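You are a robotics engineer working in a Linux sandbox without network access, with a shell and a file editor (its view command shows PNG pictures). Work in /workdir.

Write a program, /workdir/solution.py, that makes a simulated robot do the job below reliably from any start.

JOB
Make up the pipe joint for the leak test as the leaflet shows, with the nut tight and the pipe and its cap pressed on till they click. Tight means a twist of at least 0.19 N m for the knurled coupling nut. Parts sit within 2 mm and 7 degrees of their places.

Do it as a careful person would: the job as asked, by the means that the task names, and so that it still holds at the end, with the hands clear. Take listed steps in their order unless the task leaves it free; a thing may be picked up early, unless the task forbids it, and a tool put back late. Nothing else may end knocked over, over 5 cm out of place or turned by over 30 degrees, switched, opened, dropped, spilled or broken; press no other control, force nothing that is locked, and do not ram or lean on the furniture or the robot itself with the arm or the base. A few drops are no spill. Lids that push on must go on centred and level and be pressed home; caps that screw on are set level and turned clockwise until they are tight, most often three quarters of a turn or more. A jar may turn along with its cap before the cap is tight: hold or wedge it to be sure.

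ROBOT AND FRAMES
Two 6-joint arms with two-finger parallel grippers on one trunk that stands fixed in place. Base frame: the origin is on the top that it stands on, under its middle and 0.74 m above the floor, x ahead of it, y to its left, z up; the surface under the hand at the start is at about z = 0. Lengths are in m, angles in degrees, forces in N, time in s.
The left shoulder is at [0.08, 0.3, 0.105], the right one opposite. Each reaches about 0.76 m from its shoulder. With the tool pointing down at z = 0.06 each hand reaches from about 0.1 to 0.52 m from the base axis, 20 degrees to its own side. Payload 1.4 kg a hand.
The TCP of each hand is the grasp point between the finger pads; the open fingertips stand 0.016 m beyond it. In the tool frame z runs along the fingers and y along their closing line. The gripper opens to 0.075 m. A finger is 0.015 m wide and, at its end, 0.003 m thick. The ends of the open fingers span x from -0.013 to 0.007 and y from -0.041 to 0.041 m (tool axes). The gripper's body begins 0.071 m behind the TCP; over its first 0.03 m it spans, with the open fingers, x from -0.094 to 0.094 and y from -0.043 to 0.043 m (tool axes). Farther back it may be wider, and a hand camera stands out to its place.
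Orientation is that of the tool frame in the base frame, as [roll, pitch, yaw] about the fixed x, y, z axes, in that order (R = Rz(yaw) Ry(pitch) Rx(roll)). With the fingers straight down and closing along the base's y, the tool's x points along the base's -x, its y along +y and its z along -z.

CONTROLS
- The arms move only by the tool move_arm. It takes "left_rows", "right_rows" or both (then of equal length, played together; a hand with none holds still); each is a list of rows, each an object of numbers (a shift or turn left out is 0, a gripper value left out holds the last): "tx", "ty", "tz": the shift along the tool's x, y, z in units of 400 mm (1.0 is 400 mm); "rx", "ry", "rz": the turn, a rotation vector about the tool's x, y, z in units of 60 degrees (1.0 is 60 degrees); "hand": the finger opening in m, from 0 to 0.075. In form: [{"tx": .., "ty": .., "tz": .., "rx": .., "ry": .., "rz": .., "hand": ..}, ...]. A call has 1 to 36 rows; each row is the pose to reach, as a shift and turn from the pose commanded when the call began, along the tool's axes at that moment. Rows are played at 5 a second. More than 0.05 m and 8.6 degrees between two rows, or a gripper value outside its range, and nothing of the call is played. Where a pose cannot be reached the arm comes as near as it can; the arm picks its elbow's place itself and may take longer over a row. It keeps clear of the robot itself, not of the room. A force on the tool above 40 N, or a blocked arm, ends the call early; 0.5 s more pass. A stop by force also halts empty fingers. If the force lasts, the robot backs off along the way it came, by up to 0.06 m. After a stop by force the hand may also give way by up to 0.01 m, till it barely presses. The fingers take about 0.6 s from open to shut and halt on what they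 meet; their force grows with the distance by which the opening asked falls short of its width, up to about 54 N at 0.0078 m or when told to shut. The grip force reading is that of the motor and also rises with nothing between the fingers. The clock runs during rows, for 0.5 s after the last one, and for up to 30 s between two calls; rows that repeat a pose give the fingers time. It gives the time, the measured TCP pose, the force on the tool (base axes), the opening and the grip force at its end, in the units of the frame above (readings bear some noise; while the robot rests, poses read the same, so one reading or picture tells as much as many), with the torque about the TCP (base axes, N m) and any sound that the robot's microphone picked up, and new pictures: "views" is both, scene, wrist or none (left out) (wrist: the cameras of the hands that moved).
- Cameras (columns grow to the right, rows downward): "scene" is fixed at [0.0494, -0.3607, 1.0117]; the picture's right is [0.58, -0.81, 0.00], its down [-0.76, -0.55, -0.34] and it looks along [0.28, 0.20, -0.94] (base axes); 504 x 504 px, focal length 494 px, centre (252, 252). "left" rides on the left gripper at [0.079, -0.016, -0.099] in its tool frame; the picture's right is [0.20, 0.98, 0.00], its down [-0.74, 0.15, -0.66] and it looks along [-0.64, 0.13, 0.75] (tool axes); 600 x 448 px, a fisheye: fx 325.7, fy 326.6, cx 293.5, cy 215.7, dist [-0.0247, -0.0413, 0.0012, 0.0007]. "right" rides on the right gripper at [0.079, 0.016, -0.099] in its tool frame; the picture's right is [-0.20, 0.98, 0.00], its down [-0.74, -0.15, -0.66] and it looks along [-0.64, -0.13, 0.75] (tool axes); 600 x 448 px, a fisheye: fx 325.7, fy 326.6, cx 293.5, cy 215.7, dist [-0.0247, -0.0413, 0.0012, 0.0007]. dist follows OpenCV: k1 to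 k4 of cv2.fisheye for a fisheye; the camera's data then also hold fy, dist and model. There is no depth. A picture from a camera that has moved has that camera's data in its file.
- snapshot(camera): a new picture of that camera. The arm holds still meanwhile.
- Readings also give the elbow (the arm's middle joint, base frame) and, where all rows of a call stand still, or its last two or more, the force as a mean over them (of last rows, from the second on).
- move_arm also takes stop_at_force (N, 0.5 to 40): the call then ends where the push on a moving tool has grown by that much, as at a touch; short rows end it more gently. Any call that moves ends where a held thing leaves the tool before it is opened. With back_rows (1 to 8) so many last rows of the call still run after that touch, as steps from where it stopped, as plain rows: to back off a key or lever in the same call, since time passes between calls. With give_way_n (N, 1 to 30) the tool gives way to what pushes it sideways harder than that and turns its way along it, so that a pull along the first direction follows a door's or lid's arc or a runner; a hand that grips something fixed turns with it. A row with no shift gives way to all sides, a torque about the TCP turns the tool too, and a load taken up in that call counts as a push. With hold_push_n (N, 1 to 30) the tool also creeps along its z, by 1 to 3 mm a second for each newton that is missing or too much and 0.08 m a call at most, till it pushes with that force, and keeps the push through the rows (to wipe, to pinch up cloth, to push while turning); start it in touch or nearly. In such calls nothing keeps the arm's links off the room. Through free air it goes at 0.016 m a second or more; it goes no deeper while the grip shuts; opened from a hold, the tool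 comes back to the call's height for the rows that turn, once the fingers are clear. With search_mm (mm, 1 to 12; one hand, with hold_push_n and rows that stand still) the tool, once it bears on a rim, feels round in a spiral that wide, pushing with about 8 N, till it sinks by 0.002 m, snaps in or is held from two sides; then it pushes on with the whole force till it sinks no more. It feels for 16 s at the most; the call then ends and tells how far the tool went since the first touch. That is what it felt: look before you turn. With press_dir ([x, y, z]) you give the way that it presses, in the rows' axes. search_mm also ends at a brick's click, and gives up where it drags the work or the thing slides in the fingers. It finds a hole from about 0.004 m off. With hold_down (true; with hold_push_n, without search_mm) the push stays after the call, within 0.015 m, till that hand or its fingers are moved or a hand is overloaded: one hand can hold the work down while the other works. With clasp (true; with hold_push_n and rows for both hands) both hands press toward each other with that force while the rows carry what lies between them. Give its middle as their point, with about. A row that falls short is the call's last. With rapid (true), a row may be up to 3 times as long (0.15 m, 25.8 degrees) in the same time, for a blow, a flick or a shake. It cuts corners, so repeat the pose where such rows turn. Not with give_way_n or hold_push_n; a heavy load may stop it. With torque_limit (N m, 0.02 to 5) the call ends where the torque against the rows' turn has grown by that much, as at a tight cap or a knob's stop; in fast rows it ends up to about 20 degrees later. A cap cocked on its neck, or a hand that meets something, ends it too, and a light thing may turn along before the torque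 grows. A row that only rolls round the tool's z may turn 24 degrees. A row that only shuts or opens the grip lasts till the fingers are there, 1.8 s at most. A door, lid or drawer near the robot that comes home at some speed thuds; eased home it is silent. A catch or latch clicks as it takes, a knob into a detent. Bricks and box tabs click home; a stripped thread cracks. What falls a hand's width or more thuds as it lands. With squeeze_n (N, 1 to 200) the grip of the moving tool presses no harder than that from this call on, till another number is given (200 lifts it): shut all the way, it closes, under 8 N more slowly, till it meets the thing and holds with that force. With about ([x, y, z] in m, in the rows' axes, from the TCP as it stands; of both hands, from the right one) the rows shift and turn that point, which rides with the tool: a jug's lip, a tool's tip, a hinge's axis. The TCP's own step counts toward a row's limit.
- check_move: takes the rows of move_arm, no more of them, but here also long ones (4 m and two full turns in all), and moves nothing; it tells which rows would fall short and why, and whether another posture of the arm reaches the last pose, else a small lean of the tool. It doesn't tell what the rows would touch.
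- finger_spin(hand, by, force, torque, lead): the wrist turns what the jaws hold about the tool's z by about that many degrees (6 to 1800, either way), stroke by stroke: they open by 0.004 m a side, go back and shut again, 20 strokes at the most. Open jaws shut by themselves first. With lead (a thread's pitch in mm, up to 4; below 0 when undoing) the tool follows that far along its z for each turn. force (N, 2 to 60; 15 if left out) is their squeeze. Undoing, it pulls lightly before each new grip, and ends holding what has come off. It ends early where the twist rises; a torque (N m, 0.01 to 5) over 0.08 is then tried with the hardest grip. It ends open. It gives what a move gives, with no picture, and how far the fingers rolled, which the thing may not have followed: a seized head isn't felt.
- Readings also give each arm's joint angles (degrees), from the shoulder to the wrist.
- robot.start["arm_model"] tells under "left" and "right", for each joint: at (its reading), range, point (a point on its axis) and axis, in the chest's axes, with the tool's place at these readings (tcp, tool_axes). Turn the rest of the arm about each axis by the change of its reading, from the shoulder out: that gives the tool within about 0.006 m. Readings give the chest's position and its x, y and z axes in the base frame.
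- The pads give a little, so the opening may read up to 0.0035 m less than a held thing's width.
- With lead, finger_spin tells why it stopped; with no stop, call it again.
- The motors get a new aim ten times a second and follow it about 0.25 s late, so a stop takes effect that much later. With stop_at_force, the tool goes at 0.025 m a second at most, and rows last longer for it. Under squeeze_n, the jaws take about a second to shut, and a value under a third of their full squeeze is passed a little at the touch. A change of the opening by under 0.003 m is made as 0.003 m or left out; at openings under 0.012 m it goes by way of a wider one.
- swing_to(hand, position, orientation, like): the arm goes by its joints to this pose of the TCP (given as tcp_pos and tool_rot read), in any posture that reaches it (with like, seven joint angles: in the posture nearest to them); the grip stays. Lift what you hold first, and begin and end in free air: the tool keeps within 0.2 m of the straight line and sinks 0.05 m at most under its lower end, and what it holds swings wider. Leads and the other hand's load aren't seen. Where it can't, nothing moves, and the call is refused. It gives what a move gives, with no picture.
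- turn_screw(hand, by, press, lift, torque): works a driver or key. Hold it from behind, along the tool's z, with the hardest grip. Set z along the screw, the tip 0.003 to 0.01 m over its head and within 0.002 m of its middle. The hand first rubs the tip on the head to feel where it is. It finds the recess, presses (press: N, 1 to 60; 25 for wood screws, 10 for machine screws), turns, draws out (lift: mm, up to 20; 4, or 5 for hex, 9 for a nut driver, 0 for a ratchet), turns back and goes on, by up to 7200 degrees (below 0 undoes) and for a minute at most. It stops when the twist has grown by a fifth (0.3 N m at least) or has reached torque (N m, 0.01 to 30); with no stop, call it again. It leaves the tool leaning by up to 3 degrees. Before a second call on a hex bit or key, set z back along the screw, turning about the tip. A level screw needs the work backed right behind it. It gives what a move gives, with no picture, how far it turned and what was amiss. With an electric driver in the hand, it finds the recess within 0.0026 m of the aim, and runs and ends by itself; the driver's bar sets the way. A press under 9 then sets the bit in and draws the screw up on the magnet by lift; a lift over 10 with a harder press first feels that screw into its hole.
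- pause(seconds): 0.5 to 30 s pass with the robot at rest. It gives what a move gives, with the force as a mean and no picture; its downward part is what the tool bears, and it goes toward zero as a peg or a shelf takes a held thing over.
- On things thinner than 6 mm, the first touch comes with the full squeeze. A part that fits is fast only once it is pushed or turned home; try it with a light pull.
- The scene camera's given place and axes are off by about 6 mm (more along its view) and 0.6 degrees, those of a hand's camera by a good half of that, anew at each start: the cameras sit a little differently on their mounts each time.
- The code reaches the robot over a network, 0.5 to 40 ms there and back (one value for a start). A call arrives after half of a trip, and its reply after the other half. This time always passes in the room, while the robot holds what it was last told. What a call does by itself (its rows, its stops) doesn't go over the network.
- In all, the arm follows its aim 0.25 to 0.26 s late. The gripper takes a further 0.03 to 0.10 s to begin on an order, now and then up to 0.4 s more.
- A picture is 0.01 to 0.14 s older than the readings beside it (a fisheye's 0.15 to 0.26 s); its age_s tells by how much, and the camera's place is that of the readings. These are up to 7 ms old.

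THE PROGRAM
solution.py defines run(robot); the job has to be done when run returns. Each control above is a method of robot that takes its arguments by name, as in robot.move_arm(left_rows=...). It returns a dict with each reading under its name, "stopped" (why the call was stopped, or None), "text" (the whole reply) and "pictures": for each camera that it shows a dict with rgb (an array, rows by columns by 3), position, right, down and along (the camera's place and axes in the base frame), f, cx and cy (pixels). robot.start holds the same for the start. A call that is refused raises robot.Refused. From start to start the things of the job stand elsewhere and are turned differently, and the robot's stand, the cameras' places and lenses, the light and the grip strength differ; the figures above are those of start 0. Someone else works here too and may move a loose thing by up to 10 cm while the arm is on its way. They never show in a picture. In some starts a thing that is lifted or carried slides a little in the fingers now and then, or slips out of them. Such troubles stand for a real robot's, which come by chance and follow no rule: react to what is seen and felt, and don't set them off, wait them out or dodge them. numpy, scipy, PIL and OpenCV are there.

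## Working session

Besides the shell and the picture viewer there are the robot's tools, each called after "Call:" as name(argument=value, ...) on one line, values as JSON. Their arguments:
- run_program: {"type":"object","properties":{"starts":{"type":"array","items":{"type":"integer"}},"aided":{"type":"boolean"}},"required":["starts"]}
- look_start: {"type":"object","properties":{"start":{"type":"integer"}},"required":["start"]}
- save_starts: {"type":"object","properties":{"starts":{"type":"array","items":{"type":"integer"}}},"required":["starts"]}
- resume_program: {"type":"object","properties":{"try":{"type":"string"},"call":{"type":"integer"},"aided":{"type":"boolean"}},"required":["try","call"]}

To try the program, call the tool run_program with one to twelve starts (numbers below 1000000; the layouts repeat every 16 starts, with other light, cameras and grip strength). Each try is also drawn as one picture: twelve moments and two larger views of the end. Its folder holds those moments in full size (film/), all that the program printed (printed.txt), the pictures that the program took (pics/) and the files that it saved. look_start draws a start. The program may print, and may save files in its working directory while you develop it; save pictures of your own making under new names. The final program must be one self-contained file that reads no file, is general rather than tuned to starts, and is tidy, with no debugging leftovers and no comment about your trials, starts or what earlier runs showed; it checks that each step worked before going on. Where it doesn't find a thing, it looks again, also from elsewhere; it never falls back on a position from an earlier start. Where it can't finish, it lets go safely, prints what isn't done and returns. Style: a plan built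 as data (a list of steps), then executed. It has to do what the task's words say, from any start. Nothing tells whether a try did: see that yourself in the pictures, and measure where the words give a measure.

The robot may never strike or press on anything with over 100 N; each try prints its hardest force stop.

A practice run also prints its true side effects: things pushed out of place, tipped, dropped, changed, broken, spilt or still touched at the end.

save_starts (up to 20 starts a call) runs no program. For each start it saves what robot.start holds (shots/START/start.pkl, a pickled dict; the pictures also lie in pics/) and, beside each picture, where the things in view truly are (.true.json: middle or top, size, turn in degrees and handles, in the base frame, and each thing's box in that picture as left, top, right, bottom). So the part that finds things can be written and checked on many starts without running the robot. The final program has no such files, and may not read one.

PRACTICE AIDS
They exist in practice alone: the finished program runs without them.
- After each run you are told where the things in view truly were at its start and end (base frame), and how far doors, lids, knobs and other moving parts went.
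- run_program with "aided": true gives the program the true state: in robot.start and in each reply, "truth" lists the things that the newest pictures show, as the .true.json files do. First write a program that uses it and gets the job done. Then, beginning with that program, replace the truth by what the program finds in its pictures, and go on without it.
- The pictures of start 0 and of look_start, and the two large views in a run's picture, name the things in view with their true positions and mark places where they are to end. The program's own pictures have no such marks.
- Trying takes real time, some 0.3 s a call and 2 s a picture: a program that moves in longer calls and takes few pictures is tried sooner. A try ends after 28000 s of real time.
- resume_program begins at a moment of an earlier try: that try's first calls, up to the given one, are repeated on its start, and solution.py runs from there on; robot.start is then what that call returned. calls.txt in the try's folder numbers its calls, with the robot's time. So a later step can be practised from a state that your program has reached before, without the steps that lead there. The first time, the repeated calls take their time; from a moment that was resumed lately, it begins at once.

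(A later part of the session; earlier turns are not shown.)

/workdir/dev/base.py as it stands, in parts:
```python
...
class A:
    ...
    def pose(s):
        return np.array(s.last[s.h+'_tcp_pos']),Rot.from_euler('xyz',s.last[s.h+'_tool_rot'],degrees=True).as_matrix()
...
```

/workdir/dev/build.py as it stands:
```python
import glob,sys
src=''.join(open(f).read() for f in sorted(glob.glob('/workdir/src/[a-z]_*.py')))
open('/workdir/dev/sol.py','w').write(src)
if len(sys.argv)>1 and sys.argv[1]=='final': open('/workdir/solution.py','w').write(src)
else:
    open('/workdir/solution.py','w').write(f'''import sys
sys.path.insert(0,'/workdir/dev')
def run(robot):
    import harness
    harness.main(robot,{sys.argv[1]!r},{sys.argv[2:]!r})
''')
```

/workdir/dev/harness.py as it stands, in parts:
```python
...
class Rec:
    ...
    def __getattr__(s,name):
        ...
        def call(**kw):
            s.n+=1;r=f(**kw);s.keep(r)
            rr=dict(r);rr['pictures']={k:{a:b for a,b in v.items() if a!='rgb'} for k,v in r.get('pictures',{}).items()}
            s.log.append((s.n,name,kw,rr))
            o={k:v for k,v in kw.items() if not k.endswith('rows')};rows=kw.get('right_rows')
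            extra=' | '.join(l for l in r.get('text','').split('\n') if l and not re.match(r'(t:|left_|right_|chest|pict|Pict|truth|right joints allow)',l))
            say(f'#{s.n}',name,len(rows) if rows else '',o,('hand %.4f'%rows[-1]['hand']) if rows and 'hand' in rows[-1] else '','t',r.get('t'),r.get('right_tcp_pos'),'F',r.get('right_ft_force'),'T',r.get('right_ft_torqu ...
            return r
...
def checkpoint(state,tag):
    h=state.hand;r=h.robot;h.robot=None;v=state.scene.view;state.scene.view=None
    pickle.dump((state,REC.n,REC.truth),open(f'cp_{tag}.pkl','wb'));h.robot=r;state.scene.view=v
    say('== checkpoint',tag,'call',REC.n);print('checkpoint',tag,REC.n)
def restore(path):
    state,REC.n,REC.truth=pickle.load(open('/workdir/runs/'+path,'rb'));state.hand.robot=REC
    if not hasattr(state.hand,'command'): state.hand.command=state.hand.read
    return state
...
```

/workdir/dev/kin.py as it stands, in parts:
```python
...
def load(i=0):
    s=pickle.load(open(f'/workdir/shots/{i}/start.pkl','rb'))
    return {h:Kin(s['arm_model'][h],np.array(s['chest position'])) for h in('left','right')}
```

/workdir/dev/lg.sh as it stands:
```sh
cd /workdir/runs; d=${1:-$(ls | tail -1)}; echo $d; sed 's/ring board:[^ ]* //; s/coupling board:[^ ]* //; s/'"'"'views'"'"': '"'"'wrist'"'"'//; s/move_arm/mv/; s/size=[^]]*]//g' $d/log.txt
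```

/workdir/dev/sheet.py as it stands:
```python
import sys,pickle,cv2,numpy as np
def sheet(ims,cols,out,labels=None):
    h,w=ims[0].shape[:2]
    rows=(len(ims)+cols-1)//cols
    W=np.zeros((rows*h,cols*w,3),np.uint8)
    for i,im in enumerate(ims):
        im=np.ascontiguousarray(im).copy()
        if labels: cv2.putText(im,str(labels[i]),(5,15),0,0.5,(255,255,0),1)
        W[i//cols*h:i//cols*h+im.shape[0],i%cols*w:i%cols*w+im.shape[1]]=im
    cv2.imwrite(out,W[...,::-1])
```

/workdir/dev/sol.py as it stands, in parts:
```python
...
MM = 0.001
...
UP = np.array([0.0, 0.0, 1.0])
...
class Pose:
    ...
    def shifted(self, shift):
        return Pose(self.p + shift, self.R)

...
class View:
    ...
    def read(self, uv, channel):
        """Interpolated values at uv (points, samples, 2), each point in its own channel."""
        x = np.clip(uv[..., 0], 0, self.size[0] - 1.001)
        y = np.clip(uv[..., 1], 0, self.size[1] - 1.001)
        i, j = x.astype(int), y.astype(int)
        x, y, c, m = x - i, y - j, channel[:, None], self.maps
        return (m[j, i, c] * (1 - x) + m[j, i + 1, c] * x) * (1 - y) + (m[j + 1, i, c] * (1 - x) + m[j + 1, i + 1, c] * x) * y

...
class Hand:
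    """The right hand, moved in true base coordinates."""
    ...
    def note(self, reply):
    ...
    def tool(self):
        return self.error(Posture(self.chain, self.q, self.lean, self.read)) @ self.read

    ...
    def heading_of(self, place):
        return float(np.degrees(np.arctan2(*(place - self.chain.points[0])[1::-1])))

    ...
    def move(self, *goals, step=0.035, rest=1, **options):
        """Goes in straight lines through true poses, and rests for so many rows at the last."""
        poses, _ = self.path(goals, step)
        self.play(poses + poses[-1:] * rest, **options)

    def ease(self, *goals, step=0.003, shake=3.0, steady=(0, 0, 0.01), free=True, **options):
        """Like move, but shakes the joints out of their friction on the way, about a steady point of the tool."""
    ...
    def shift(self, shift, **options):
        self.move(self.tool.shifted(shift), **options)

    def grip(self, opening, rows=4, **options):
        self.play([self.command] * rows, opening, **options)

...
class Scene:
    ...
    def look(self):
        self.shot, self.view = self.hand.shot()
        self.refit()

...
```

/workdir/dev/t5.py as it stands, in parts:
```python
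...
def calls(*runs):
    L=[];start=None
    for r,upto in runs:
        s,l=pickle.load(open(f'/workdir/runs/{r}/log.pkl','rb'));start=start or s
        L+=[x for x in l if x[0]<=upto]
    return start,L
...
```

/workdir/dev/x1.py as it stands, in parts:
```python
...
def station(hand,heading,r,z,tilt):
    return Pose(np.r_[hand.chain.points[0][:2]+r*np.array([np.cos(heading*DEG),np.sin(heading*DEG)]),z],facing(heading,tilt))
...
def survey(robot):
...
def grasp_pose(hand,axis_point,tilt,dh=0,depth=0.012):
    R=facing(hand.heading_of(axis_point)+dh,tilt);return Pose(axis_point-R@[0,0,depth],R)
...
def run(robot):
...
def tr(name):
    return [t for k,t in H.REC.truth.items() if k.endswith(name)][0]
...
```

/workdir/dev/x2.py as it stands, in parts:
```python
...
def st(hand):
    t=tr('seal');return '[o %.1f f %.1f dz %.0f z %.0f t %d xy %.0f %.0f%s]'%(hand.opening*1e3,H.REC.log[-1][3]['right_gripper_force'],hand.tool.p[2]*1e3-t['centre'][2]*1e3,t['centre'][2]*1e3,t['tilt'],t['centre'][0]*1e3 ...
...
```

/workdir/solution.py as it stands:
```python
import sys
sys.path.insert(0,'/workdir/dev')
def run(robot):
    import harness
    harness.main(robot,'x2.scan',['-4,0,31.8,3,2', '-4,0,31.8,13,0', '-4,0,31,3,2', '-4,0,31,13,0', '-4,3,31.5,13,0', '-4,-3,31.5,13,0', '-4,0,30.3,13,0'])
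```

View /workdir/pics/o.png

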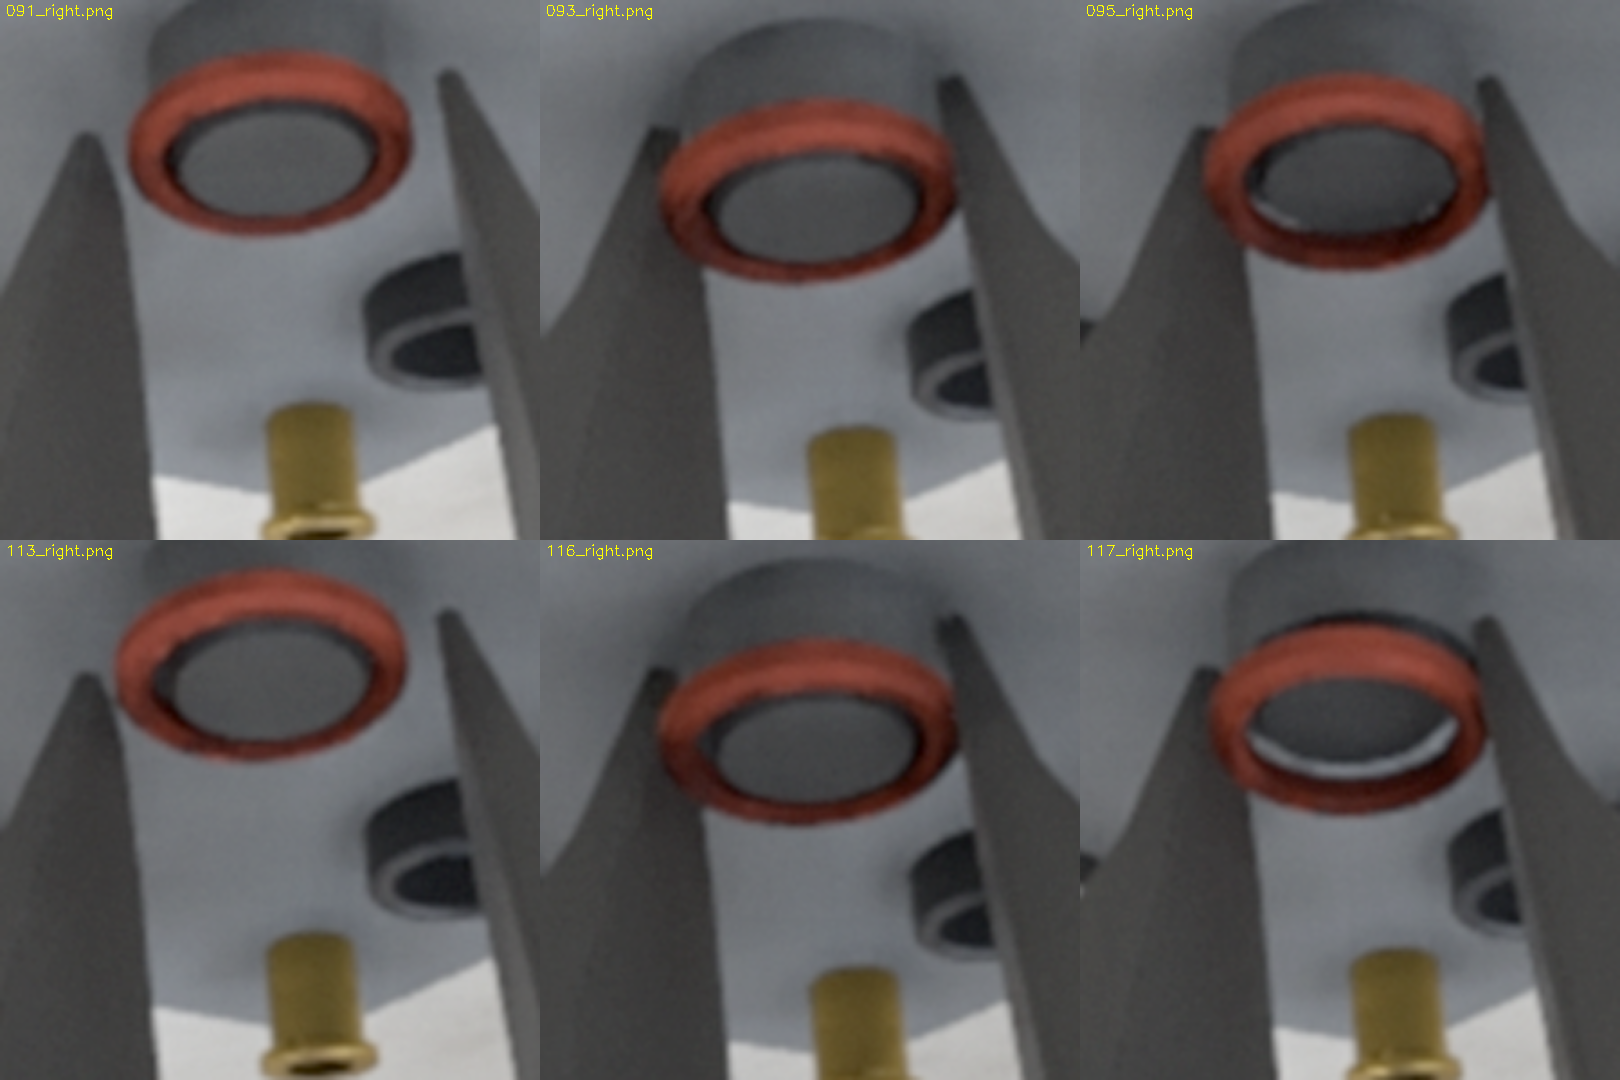

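```bash
cd /workdir/dev; cat >> x2.py <<'EOF'
def offpeg(robot):
    s=restore('012_start0/cp_seal_around.pkl');hand,sc=s.hand,s.scene
    hand.note(robot.start);hand.command=hand.read;H.REC.n=56
    def p(tag): print(tag,st(hand))
    hand.shift(0.02*UP,step=0.004,views='wrist');p('up')
    hand.shift([0.04,0,0],step=0.01,views='wrist');p('side')
    hand.ease(hand.tool,views='wrist');p('ease')
    hand.ease(hand.tool,views='wrist');p('ease')
    hand.shift([0,0.02,-0.02],step=0.01,views='wrist');p('down')
    for o in (29.9,26.8,23.7,20):
        hand.grip(o*MM,views='wrist');p(o)
        for i in range(2):
            hand.grip(None,rows=5,views='wrist');p('wait')
        hand.ease(hand.tool,views='wrist');p('ease')
        if tr('seal')['centre'][2]<0.02: break
EOF
python build.py x2.offpeg
```

```text
(no output)
```

Call:
resume_program(try="013_start0", call=56, aided=true)

```text
start 0: the program ran to its end; ended at 136 s after 9 calls; force stops 0; side effects: none; picture: runs/018_start0/film.png
truly, at the start (base frame, m): fitting stand middle [0.38, -0.2, 0.043], turned -90.0 degrees; rubber seal middle [0.35, 0.04, 0.023], turned -90.0 degrees; thrust ring middle [0.382, 0.107, 0.014], turned 161.0 degrees; grip ring middle [0.44, 0.04, 0.023], turned -90.0 degrees; pipe liner middle [0.44, 0.12, 0.022], turned -90.0 degrees; marked pipe middle [0.434, -0.521, 0.068], turned -91.0 degrees; knurled coupling nut middle [0.346, -0.444, 0.029], turned -91.0 degrees; push-on cap middle [0.436, -0.44, 0.031], turned -91.0 degrees; coupling board middle [0.385, -0.48, 0.014], turned -91.0 degrees; pipe joint leaflet middle [0.62, -0.204, 0.133], turned -92.0 degrees; ring board middle [0.395, 0.08, 0.012], turned -90.0 degrees
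truly, at the end (base frame, m): fitting stand middle [0.38, -0.2, 0.043], turned -90.0 degrees; rubber seal middle [0.389, 0.042, 0.011], turned -88.0 degrees; thrust ring middle [0.382, 0.107, 0.014], turned 161.0 degrees; grip ring middle [0.44, 0.04, 0.023], turned -90.0 degrees; pipe liner middle [0.44, 0.12, 0.022], turned -90.0 degrees; marked pipe middle [0.367, -0.2, 0.1], turned -45.0 degrees; knurled coupling nut middle [0.346, -0.444, 0.029], turned -91.0 degrees; push-on cap middle [0.436, -0.44, 0.031], turned -91.0 degrees; ring board middle [0.395, 0.08, 0.012], turned -90.0 degrees; pipe joint leaflet middle [0.62, -0.204, 0.133], turned -92.0 degrees
up [o 32.7 f 0.7 dz 16 z 45 t 1 xy 350 39]
side [o 32.7 f 0.6 dz 15 z 48 t 1 xy 388 42]
ease [o 32.7 f 0.2 dz 16 z 48 t 1 xy 389 41]
ease [o 32.7 f 0.4 dz 15 z 48 t 1 xy 389 42]
down [o 32.7 f 0.0 dz 35 z 11 t 0 xy 389 42]
29.9 [o 29.6 f 0.1 dz 35 z 11 t 0 xy 389 42]
wait [o 29.6 f 0.1 dz 35 z 11 t 0 xy 389 42]
wait [o 29.6 f 0.0 dz 35 z 11 t 0 xy 389 42]
ease [o 29.6 f 0.1 dz 34 z 11 t 0 xy 389 42]
```

```bash
cd /workdir/dev; sh lg.sh | sed 's/ T \[[^]]*\]//' | cut -c1-200; cat >> x2.py <<'EOF'
def flat(robot):
    s=restore('012_start0/cp_seal_around.pkl');hand,sc=s.hand,s.scene
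    hand.note(robot.start);hand.command=hand.read;H.REC.n=65
    def p(tag): print(tag,st(hand))
    c=np.array([.389,.042,.0105])
    G=grasp_pose(hand,c,20,depth=0.0135)
    hand.ease(G.shifted(0.01*UP),opening=0.045,views='wrist');hand.ease(G,views='wrist');p('at')
    for o in (33,32,31,30,28,26,23):
        hand.ease(G,opening=0.042)
        hand.grip(o*MM,views='wrist');p(o)
        hand.grip(None,rows=5,views='wrist');p('  wait')
        hand.ease(G.shifted(0.006*UP),shake=2,views='wrist');p('  lift')
        hand.grip(None,rows=10,views='wrist');p('  wait')
        hand.ease(G,shake=2);hand.grip(0.042,views='wrist');p('  open')
        if np.linalg.norm(np.array(tr('seal')['centre'])-c)>0.004: break
EOF
python build.py x2.flat
```

```text
018_start0
#57 mv 7 {}  t 122.0 [0.349, 0.0393, 0.0604] F [-0.3, -0.4, -0.5] o 0.0327 0.7 
#58 mv 5 {}  t 123.6 [0.3881, 0.0409, 0.0626] F [-1.6, -1.9, -0.9] o 0.0327 0.6 
#59 mv 9 {}  t 125.9 [0.3877, 0.0413, 0.0633] F [-1.4, -0.9, -0.7] o 0.0327 0.2 
#60 mv 9 {}  t 128.3 [0.3875, 0.0417, 0.0625] F [-2.1, -1.8, -1.2] o 0.0327 0.4 
#61 mv 4 {}  t 129.6 [0.3863, 0.0596, 0.0454] F [-1.4, -1.8, 0.4] o 0.0327 0.0 
#62 mv 4 {} hand 0.0299 t 131.0 [0.3877, 0.0616, 0.0455] F [-0.5, 0.1, 0.9] o 0.0296 0.1 
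#63 mv 5 {}  t 132.5 [0.3877, 0.0616, 0.0455] F [0.6, 0.9, 0.4] o 0.0296 0.1 
#64 mv 5 {}  t 134.1 [0.3877, 0.0616, 0.0455] F [-0.7, -0.3, -0.1] o 0.0296 0.0 
#65 mv 9 {}  t 136.4 [0.3874, 0.0614, 0.0445] F [-0.8, -0.1, -0.7] o 0.0296 0.1 
```

Call:
resume_program(try="018_start0", call=65, aided=true)

```text
start 0: the program ran to its end; ended at 159 s after 9 calls; force stops 0; side effects: cf rings is still touched; picture: runs/019_start0/film.png
truly, at the start (base frame, m): fitting stand middle [0.38, -0.2, 0.043], turned -90.0 degrees; rubber seal middle [0.35, 0.04, 0.023], turned -90.0 degrees; thrust ring middle [0.382, 0.107, 0.014], turned 161.0 degrees; grip ring middle [0.44, 0.04, 0.023], turned -90.0 degrees; pipe liner middle [0.44, 0.12, 0.022], turned -90.0 degrees; marked pipe middle [0.434, -0.521, 0.068], turned -91.0 degrees; knurled coupling nut middle [0.346, -0.444, 0.029], turned -91.0 degrees; push-on cap middle [0.436, -0.44, 0.031], turned -91.0 degrees; coupling board middle [0.385, -0.48, 0.014], turned -91.0 degrees; pipe joint leaflet middle [0.62, -0.204, 0.133], turned -92.0 degrees; ring board middle [0.395, 0.08, 0.012], turned -90.0 degrees
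truly, at the end (base frame, m): fitting stand middle [0.38, -0.2, 0.043], turned -90.0 degrees; rubber seal middle [0.383, 0.045, 0.011], turned -89.0 degrees; thrust ring middle [0.38, 0.105, 0.014], turned 161.0 degrees; grip ring middle [0.439, 0.038, 0.023], turned -90.0 degrees; pipe liner middle [0.438, 0.118, 0.022], turned -90.0 degrees; marked pipe middle [0.367, -0.2, 0.1], turned -45.0 degrees; knurled coupling nut middle [0.346, -0.444, 0.029], turned -91.0 degrees; push-on cap middle [0.436, -0.44, 0.031], turned -91.0 degrees; ring board middle [0.394, 0.077, 0.012], turned -90.0 degrees; pipe joint leaflet middle [0.62, -0.204, 0.133], turned -92.0 degrees
at [o 44.5 f 0.4 dz 19 z 11 t 0 xy 389 42]
33 [o 32.7 f 0.0 dz 17 z 11 t 0 xy 384 47]
  wait [o 32.7 f 0.0 dz 17 z 11 t 0 xy 384 47]
  lift [o 32.7 f 0.2 dz 18 z 11 t 0 xy 383 45]
  wait [o 32.7 f 0.0 dz 18 z 11 t 0 xy 383 45]
  open [o 41.4 f 0.0 dz 17 z 11 t 0 xy 383 45]
```

```bash
cd /workdir/dev; cat >> x2.py <<'EOF'
def other(robot,*trials):
    s=survey(robot);hand,sc=s.hand,s.scene
    g=lambda:grasp_pose(hand,sc['seal'].pose(0.003*UP),20,depth=0.005)
    hand.move(station(hand,0,0.22,0.2,20),g().shifted([0,0,0.14]),g().shifted([0,0,0.03]),views='wrist');look(s)
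    hand.ease(g().shifted(0.012*UP),views='wrist',step=0.01,opening=0.045);look(s)
    hand.ease(g(),views='wrist');look(s)
    checkpoint(s,'seal_around')
    home=np.array(tr('seal')['centre'])
    for tr_ in trials:
        o,step,shake=map(float,tr_.split(','));out=[]
        G=g();hand.ease(G,opening=0.040)
        hand.grip(o*MM,views='wrist');out.append(st(hand))
        T=G.shifted(0.015*UP)
        if shake: hand.ease(T,step=step*MM,shake=shake,views='wrist')
        else: hand.move(T,step=step*MM,views='wrist')
        out.append(st(hand))
        hand.grip(None,rows=20,views='wrist');out.append(st(hand))
        hand.ease(T,shake=3,views='wrist');out.append(st(hand))
        c=np.array(tr('seal')['centre'])
        if c[2]>0.025:
            hand.ease(hand.tool.shifted(home+[0,0,.0015]-c),step=0.003,shake=2,views='wrist');out.append(st(hand))
        hand.grip(0.040,views='wrist')
        say('RES',tr_,*out);print(tr_,*out)
        if tr('seal')['tilt'] not in (0,180) or abs(tr('seal')['centre'][2]-.023)>.001: break
        look(s)
EOF
python build.py x2.other 33,3,2 32.4,3,2 31.8,3,2 31,3,2
```

```text
(no output)
```

Call:
run_program(starts=[1,2,3], aided=true)

```text
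start 1: the program ran to its end; ended at 13 s after 5 calls; force stops 0; side effects: none; picture: runs/020_start1/film.png
truly, at the start (base frame, m): fitting stand middle [0.38, -0.2, 0.043], turned -90.0 degrees; rubber seal middle [0.35, 0.04, 0.023], turned -90.0 degrees; thrust ring middle [0.35, 0.12, 0.022], turned -90.0 degrees; grip ring middle [0.44, 0.04, 0.023], turned -90.0 degrees; pipe liner middle [0.407, 0.112, 0.022], turned -146.0 degrees; marked pipe middle [0.424, -0.535, 0.068], turned -95.0 degrees; knurled coupling nut middle [0.342, -0.452, 0.029], turned -95.0 degrees; push-on cap middle [0.345, -0.526, 0.031], turned 75.0 degrees; coupling board middle [0.378, -0.491, 0.014], turned -95.0 degrees; ring board middle [0.395, 0.08, 0.012], turned -90.0 degrees
truly, at the end (base frame, m): fitting stand middle [0.38, -0.2, 0.043], turned -90.0 degrees; rubber seal middle [0.35, 0.04, 0.023], turned -90.0 degrees; thrust ring middle [0.35, 0.12, 0.022], turned -90.0 degrees; grip ring middle [0.44, 0.04, 0.023], turned -90.0 degrees; pipe liner middle [0.407, 0.112, 0.022], turned -146.0 degrees; marked pipe middle [0.424, -0.535, 0.068], turned -95.0 degrees; knurled coupling nut middle [0.342, -0.452, 0.029], turned -95.0 degrees; push-on cap middle [0.345, -0.526, 0.031], turned 75.0 degrees; ring board middle [0.395, 0.08, 0.012], turned -90.0 degrees; pipe joint leaflet middle [0.614, -0.18, 0.133], turned -89.0 degrees
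t recent call last):
  File "/workdir/dev/harness.py", line 59, in main
    getattr(importlib.import_module(name),fn or 'run')(REC,*args)
    ~~~~~~~~~~~~~~~~~~~~~~~~~~~~~~~~~~~~~~~~~~~~~~~~~~^^^^^^^^^^^
  File "/workdir/dev/x2.py", line 55, in other
    s=survey(robot);hand,sc=s.hand,s.scene
  File "/workdir/dev/x1.py", line 26, in survey
    if n not in sc.things: say(n,sc.find_part(n,sc[b].pose.p,0.11))
                                                ~~^^^
  File "/workdir/dev/sol.py", line 914, in __getitem__
    return self.things[name]
           ~~~~~~~~~~~^^^^^^
KeyError: 'ring board'

start 2: the program ran to its end; ended at 98 s after 37 calls; force stops 0; side effects: none; picture: runs/020_start2/film.png
truly, at the start (base frame, m): fitting stand middle [0.38, -0.2, 0.043], turned -90.0 degrees; rubber seal middle [0.35, 0.04, 0.023], turned -90.0 degrees; thrust ring middle [0.35, 0.12, 0.022], turned -90.0 degrees; grip ring middle [0.44, 0.04, 0.023], turned -90.0 degrees; pipe liner middle [0.402, 0.117, 0.022], turned -114.0 degrees; marked pipe middle [0.449, -0.509, 0.068], turned -89.0 degrees; knurled coupling nut middle [0.358, -0.436, 0.029], turned -89.0 degrees; push-on cap middle [0.37, -0.517, 0.031], turned 31.0 degrees; coupling board middle [0.399, -0.47, 0.014], turned -89.0 degrees; ring board middle [0.395, 0.08, 0.012], turned -90.0 degrees
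truly, at the end (base frame, m): fitting stand middle [0.38, -0.2, 0.043], turned -90.0 degrees; rubber seal middle [0.35, 0.04, 0.023], turned -86.0 degrees; thrust ring middle [0.35, 0.12, 0.022], turned -90.0 degrees; grip ring middle [0.44, 0.04, 0.023], turned -90.0 degrees; pipe liner middle [0.402, 0.117, 0.022], turned -114.0 degrees; marked pipe middle [0.449, -0.509, 0.068], turned -89.0 degrees; knurled coupling nut middle [0.358, -0.436, 0.029], turned -89.0 degrees; push-on cap middle [0.37, -0.517, 0.031], turned 31.0 degrees; ring board middle [0.395, 0.08, 0.012], turned -90.0 degrees; pipe joint leaflet middle [0.626, -0.212, 0.133], turned -91.0 degrees
checkpoint seal_around 11
33,3,2 [o 33.0 f 0.0 dz 4 z 23 t 0 xy 350 40] [o 33.0 f 0.0 dz 4 z 36 t 0 xy 351 40] [o 33.0 f 0.0 dz 4 z 36 t 0 xy 351 40] [o 33.0 f 0.1 dz 5 z 38 t 0 xy 350 41] [o 33.0 f 0.0 dz 7 z 23 t 0 xy 351 40]
32.4,3,2 [o 32.6 f 3.4 dz 5 z 23 t 0 xy 351 40] [o 32.1 f 1.2 dz 9 z 28 t 0 xy 350 40 LEFT] [o 32.1 f 1.3 dz 9 z 28 t 0 xy 350 40] [o 32.1 f 1.4 dz 9 z 32 t 0 xy 350 39] [o 32.5 f 2.7 dz 10 z 24 t 0 xy 351 40]
31.8,3,2 [o 32.5 f 4.2 dz 4 z 23 t 2 xy 350 41] [o 31.6 f 0.9 dz 8 z 25 t 1 xy 349 40 LEFT] [o 32.3 f 4.3 dz 9 z 24 t 1 xy 349 40] [o 31.6 f 0.7 dz 16 z 24 t 3 xy 351 40 LEFT]
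31,3,2 [o 32.3 f 8.8 dz 4 z 23 t 0 xy 350 41] [o 30.8 f 0.8 dz 11 z 26 t 1 xy 350 41 LEFT] [o 32.1 f 7.4 dz 13 z 24 t 0 xy 350 41] [o 31.8 f 6.0 dz 16 z 24 t 1 xy 351 40 LEFT]

start 3: the program ran to its end; ended at 94 s after 36 calls; force stops 0; side effects: none; picture: runs/020_start3/film.png
truly, at the start (base frame, m): fitting stand middle [0.28, -0.2, 0.043], turned -90.0 degrees; rubber seal middle [0.25, 0.04, 0.023], turned -90.0 degrees; thrust ring middle [0.25, 0.12, 0.022], turned -90.0 degrees; grip ring middle [0.34, 0.04, 0.023], turned -90.0 degrees; pipe liner middle [0.302, 0.126, 0.022], turned -116.0 degrees; marked pipe middle [0.337, -0.523, 0.068], turned -100.0 degrees; knurled coupling nut middle [0.281, -0.529, 0.029], turned -103.0 degrees; push-on cap middle [0.352, -0.444, 0.031], turned -100.0 degrees; coupling board middle [0.295, -0.474, 0.014], turned -100.0 degrees; ring board middle [0.295, 0.08, 0.012], turned -90.0 degrees
truly, at the end (base frame, m): fitting stand middle [0.28, -0.2, 0.043], turned -90.0 degrees; rubber seal middle [0.248, 0.041, 0.023], turned -78.0 degrees; thrust ring middle [0.249, 0.12, 0.022], turned -90.0 degrees; grip ring middle [0.339, 0.04, 0.023], turned -90.0 degrees; pipe liner middle [0.301, 0.126, 0.022], turned -116.0 degrees; marked pipe middle [0.337, -0.523, 0.068], turned -100.0 degrees; knurled coupling nut middle [0.281, -0.529, 0.029], turned -103.0 degrees; push-on cap middle [0.352, -0.444, 0.031], turned -100.0 degrees; ring board middle [0.293, 0.081, 0.012], turned -90.0 degrees; pipe joint leaflet middle [0.529, -0.193, 0.133], turned -88.0 degrees
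checkpoint seal_around 11
33,3,2 [o 33.3 f 2.6 dz 5 z 23 t 0 xy 249 40] [o 33.0 f 0.2 dz 6 z 37 t 1 xy 249 40] [o 33.0 f 1.1 dz 6 z 37 t 1 xy 249 40] [o 33.0 f 0.3 dz 6 z 36 t 1 xy 250 40] [o 33.0 f 0.2 dz 6 z 25 t 2 xy 249 40]
32.4,3,2 [o 33.3 f 5.6 dz 4 z 23 t 1 xy 249 40] [o 32.3 f 0.4 dz 11 z 25 t 5 xy 249 39 LEFT] [o 33.0 f 4.9 dz 11 z 25 t 5 xy 249 39] [o 33.0 f 4.3 dz 15 z 24 t 2 xy 248 40 LEFT]
31.8,3,2 [o 33.0 f 5.1 dz 5 z 23 t 0 xy 248 41] [o 32.0 f 0.9 dz 12 z 23 t 0 xy 248 40 LEFT] [o 32.6 f 7.0 dz 12 z 23 t 0 xy 248 40] [o 32.3 f 0.1 dz 18 z 23 t 0 xy 249 40 LEFT]
31,3,2 [o 32.3 f 14.6 dz 5 z 23 t 0 xy 248 41] [o 29.6 f 0.8 dz 8 z 27 t 2 xy 248 40 LEFT] [o 32.3 f 8.2 dz 11 z 24 t 2 xy 248 40] [o 28.9 f 40.2 dz 14 z 25 t 3 xy 248 41 LEFT]
```

```bash
cd /workdir/dev; sh lg.sh 020_start1 | sed 's/ T \[[^]]*\]//' | cut -c1-200 | head -16; sh lg.sh 020_start2 | sed 's/ T \[[^]]*\]//' | cut -c1-220 | grep -v "^#" | head -42 | tail -32;  python - <<'EOF'
import cv2,glob
from sheet import sheet
fs=['020_start1/ov_005.jpg','020_start2/ov_006.jpg','020_start3/ov_006.jpg','020_start3/ov_008.jpg']
sheet([cv2.resize(cv2.imread('/workdir/runs/'+f)[...,::-1],None,fx=.85,fy=.85,interpolation=cv2.INTER_AREA) for f in fs],2,'/workdir/pics/o.png')
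EOF
```

```text
020_start1
   look start slack [0. 0. 0. 0. 0. 0.] 
mount [-0.66 -3.71  0.21  0.09  0.06 -0.08] 1.0
#1 mv 20 {}  t 4.9 [0.2421, -0.2419, 0.1941] F [1.4, -0.5, 1.5] o 0.075 0.1 
   look  slack [0. 0. 0. 0. 0. 0.] 
True
   look  slack [ 0.    0.    0.01 -0.01  0.    0.  ] stand:0.67/91
#2 mv 5 {}  t 7.0 [0.3392, -0.2086, 0.1646] F [3.1, 0.4, 2.3] o 0.075 0.0 
   look  slack [-0.02 -0.03  0.06 -0.02 -0.    0.  ] stand:0.83/172
#3 mv 4 {}  t 8.4 [0.3538, -0.2021, 0.1549] F [3.5, -0.2, 1.6] o 0.075 0.0 
   look  slack [ 0.14 -0.11 -0.06  0.01 -0.03 -0.  ] stand:0.79/161
#4 mv 7 {}  t 10.4 [0.3609, -0.2144, 0.1529] F [-1.6, -0.6, -1.5] o 0.075 0.1 
   look  slack [ 0.21 -0.18  0.04  0.04  0.07 -0.04] stand:0.80/139
#5 mv 8 {}  t 12.6 [0.274, -0.0205, 0.1861] F [2.5, 3.3, 2.2] o 0.075 0.1 
   look  slack [-0.08 -0.14  0.01 -0.04  0.03 -0.04] stand:0.67/32
False
True
seal True
thrust ring True
grip ring True
liner True
   look  slack [ 0.12  0.23  0.03 -0.08  0.03  0.08] stand:0.77/42 seal:1.00/17 thrust ring:0.61/53 grip ring:1.00/45 liner:1.00/42
   look  slack [ 0.13  0.07  0.23 -0.04  0.01  0.06] stand:0.81/21 seal:1.00/28 thrust ring:0.57/49 grip ring:1.00/35 liner:1.00/43
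   look  slack [ 0.13  0.07  0.23 -0.04  0.01  0.06] stand:0.81/21 seal:1.00/28 thrust ring:0.57/49 grip ring:1.00/35 liner:1.00/43
   look  slack [-0.07 -0.02 -0.09 -0.04  0.04  0.02] stand:0.78/19
True
pipe True
nut True
cap True
   look  slack [-0.03 -0.    0.01 -0.02  0.09  0.02] stand:0.76/19 pipe:1.00/105 nut:0.97/110 cap:0.94/83
   look  slack [ 0.05 -0.15  0.15  0.07  0.03 -0.12] stand:0.75/65 pipe:0.97/104 nut:1.00/115 cap:0.93/56
   look  slack [ 0.05 -0.15  0.15  0.07  0.03 -0.12] stand:0.75/65 pipe:0.97/104 nut:1.00/115 cap:0.93/56
stand [ 379.88 -204.04    0.01] [0.81 1.01 0.28 0.09 0.09 0.19] stand c=[ 380. -200.   43.] tilt=0 z=[ 0. 85.] 
ring board [410.24  76.24   0.04] [1.16 1.13 0.29 0.09 0.09 0.21] ring board c=[395.  80.  12.] tilt=0 z=[ 0. 24.] 
seal [365.71  37.18  19.57] [1.68 1.45 1.88 0.29 0.3  0.  ] seal c=[350.  40.  23.] tilt=0 z=[20. 25.] 
thrust ring [365.06  36.67  11.86] [1.58 1.39 1.74 0.29 0.29 0.  ] thrust ring c=[350. 120.  22.] tilt=0 z=[16. 28.] 
grip ring [456.5   36.32  15.33] [1.94 1.51 1.53 0.29 0.29 0.  ] grip ring c=[440.  40.  23.] tilt=0 z=[16. 29.] 
liner [417.6  112.91   8.42] [2.03 1.93 1.7  0.29 0.29 0.  ] liner c=[402. 117.  22.] tilt=0 z=[ 8. 35.] 
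coupling board [ 408.83 -474.84   -0.04] [1.12 1.07 0.29 0.09 0.09 0.2 ] coupling board c=[ 399. -470.   14.] tilt=0 z=[ 0. 28.] 
pipe [ 458.49 -514.33    8.62] [1.38 1.26 0.76 0.19 0.24 0.  ] pipe c=[ 449. -509.   68.] tilt=0 z=[  8. 128.] 
nut [ 368.59 -439.72    8.07] [1.01 0.97 0.77 0.22 0.25 0.  ] nut c=[ 358. -436.   29.] tilt=0 z=[ 8. 50.] 
cap [ 378.77 -520.65    8.04] [1.4  1.27 1.26 0.26 0.26 0.  ] cap c=[ 370. -517.   31.] tilt=0 z=[ 8. 54.] 
[-0.   -0.16 -0.75 -0.03  2.08  2.71  0.    0.1   0.06  0.36  0.22  0.   -0.03 -0.04 -0.01 -0.   -0.06  0.02]
   look  slack [-0.2   0.12  0.05 -0.01 -0.02  0.08] seal:1.00/59 thrust ring:0.67/99 grip ring:1.00/11 liner:0.92/70
   look  slack [-0.31  0.02  0.11  0.01  0.    0.1 ] seal:1.00/75 thrust ring:0.58/84 grip ring:1.00/14 liner:0.96/69
   look  slack [-0.42  0.28 -0.07  0.01 -0.    0.12] seal:0.99/77 thrust ring:0.53/65 liner:0.94/73
== checkpoint seal_around call 11
RES 33,3,2 [o 33.0 f 0.0 dz 4 z 23 t 0 xy 350 40] [o 33.0 f 0.0 dz 4 z 36 t 0 xy 351 40] [o 33.0 f 0.0 dz 4 z 36 t 0 xy 351 40] [o 33.0 f 0.1 dz 5 z 38 t 0 xy 350 41] [o 33.0 f 0.0 dz 7 z 23 t 0 xy 351 40]
```

View /workdir/pics/o.png

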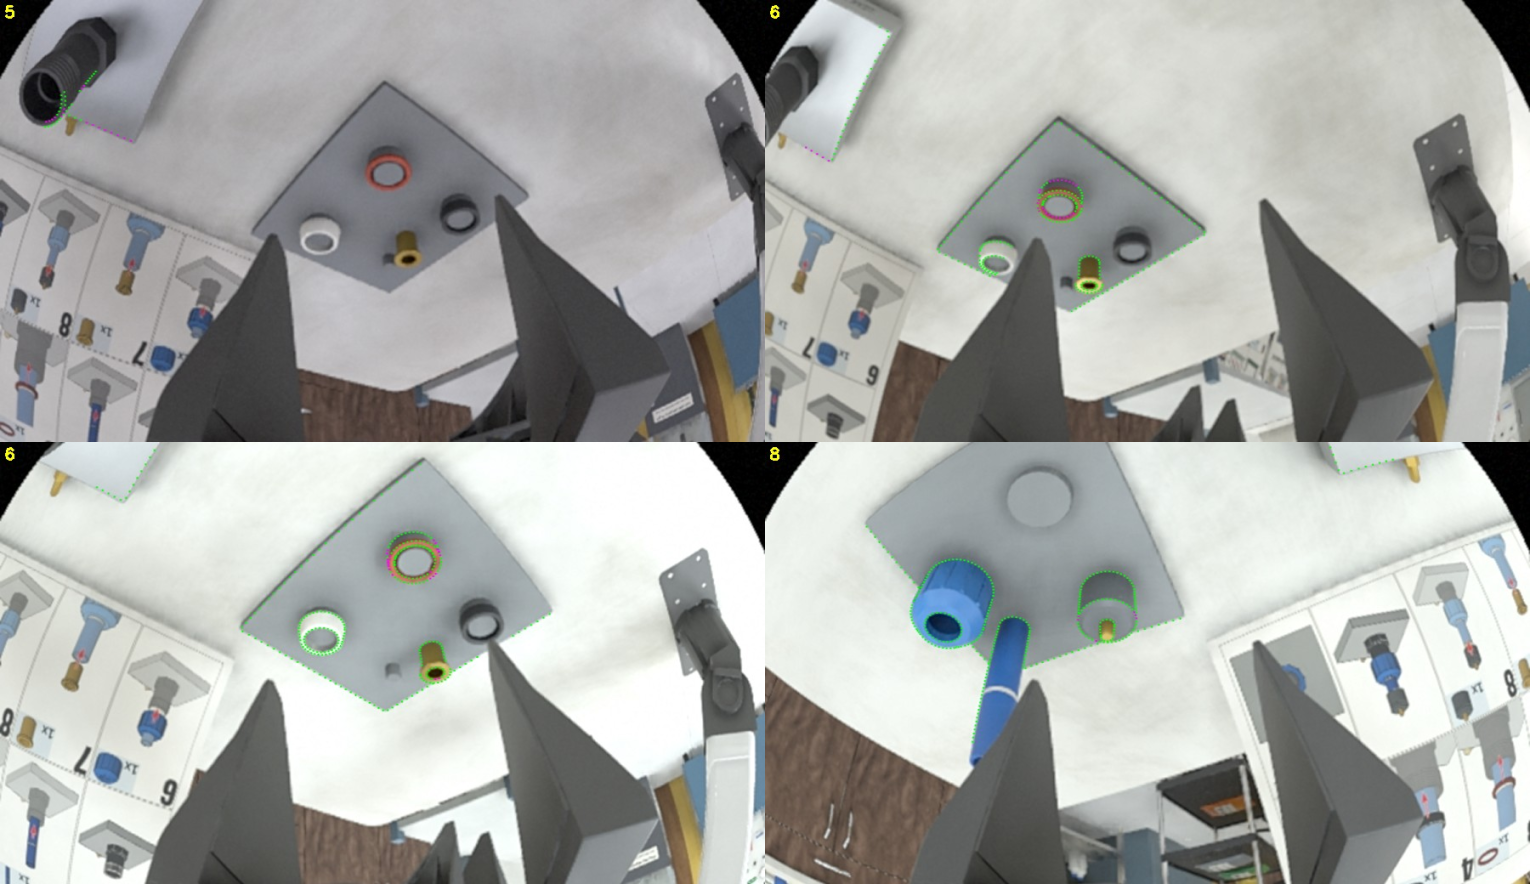

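```bash
cd /workdir/dev; df -h /workdir | tail -1; du -sh ../runs; python - <<'EOF'
import pickle
s,l=pickle.load(open('../runs/020_start1/log.pkl','rb'))
print(l[4][3]['text']);print(l[4][3].keys());print(l[4][3]['pictures'])
EOF
ls ../runs/020_start1/pics ../runs/020_start1
```

```text
/dev/vda        252G  1.9G   80G   3% /
402M	../runs
t: 12.6
left_tcp_pos: [0.3964, 0.2964, 0.1116]
left_tool_rot: [-179.8, -0.8, -180.0]
left_ft_force: [0.2, -0.2, -0.2]
left_ft_torque: [0.01, -0.01, -0.01]
left_opening: 0.075
left_gripper_force: 0.1
left_joint angles: [0.4, 25.1, 0.0, 77.1, 78.7, 89.7, 0.4]
left_elbow: [0.1919, 0.299, 0.3441]
right_tcp_pos: [0.274, -0.0205, 0.1861]
right_tool_rot: [175.5, 18.7, -134.1]
right_ft_force: [2.5, 3.3, 2.2]
right_ft_torque: [-0.01, 0.03, 0.03]
right_opening: 0.075
right_gripper_force: 0.1
right_joint angles: [50.6, 11.1, 0.0, 78.2, 71.7, 87.1, 4.5]
right_elbow: [0.1051, -0.2449, 0.3639]
right joints allow a turn about the tool's z of: [110.0, -130.0]
chest position: [-0.0001, -0.0001, 0.105]
chest axes: [[1.0, 0.0, 0.0], [0.0, 1.0, 0.0], [0.0, 0.0, 1.0]]
dict_keys(['stopped', 'text', 't', 'left_tcp_pos', 'left_tool_rot', 'left_ft_force', 'left_ft_torque', 'left_opening', 'left_gripper_force', 'left_joint angles', 'left_elbow', 'right_tcp_pos', 'right_tool_rot', 'right_ft_force', 'right_ft_torque', 'right_opening', 'right_gripper_force', 'right_joint angles', 'right_elbow', "right joints allow a turn about the tool's z of", 'chest position', 'chest axes', 'truth', 'pictures'])
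{'right': {'position': array([ 0.1931, -0.0915,  0.2546]), 'right': array([-0.5835,  0.8005,  0.1366]), 'down': array([0.4894, 0.2124, 0.8458]), 'along': array([ 0.6481,  0.5604, -0.5157]), 'f': 325.7, 'cx': 293.5, 'cy': 215.7, 'fy': 326.6, 'dist': array([-0.0247, -0.0413,  0.0012,  0.0007]), 'model': 'fisheye', 'age_s': 0.174}}
../runs/020_start1:
calls.txt
film
film.png
log.pkl
log.txt
ov_000.jpg
ov_001.jpg
ov_002.jpg
ov_003.jpg
ov_004.jpg
ov_005.jpg
pics
printed.txt
solution.py

../runs/020_start1/pics:
000_left.json
000_left.png
000_right.json
000_right.png
000_scene.json
000_scene.png
001_right.json
001_right.png
002_right.json
002_right.png
004_right.json
004_right.png
005_right.json
005_right.png
006_right.json
006_right.png
```

```bash
cd /workdir/dev; python - <<'EOF'
import re
s=open('harness.py').read()
s=s.replace("rr=dict(r);rr['pictures']={k:{a:b for a,b in v.items() if a!='rgb'} for k,v in r.get('pictures',{}).items()}",
"rr=dict(r);rr['pictures']={k:{**v,'rgb':cv2.imencode('.png',np.asarray(v['rgb']))[1]} for k,v in r.get('pictures',{}).items()}")
s+='''
class Replay:
    """Gives back the replies of a recorded run."""
    class Refused(Exception): pass
    def __init__(s,run):
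        s.start,s.calls=pickle.load(open(f'/workdir/runs/{run}/log.pkl','rb'));s.i=0
    def __getattr__(s,name):
        def call(**kw):
            r=dict(s.calls[s.i][3]);s.i+=1
            r['pictures']={k:{**v,'rgb':cv2.imdecode(v['rgb'],1)} for k,v in r['pictures'].items()}
            return r
        return call
'''
open('harness.py','w').write(s)
EOF
cat > x3.py <<'EOF'
from x1 import *
def tour(robot):
    hand=Hand(robot)
    h0=hand.heading_of(hand.tool.p)
    hand.move(station(hand,h0,0.21,0.19,10),station(hand,17,0.2,0.2,8),views='wrist')
    for a in ((20,.25,.17,15),(35,.28,.2,15),(50,.32,.2,15),(58,.36,.18,20),(45,.38,.15,20),(0,.22,.2,12),(-27,.22,.2,12),(-35,.25,.2,15),(-18,.27,.2,15)):
        hand.move(station(hand,*a),views='wrist')
EOF
python build.py x3.tour
```

```text
(no output)
```

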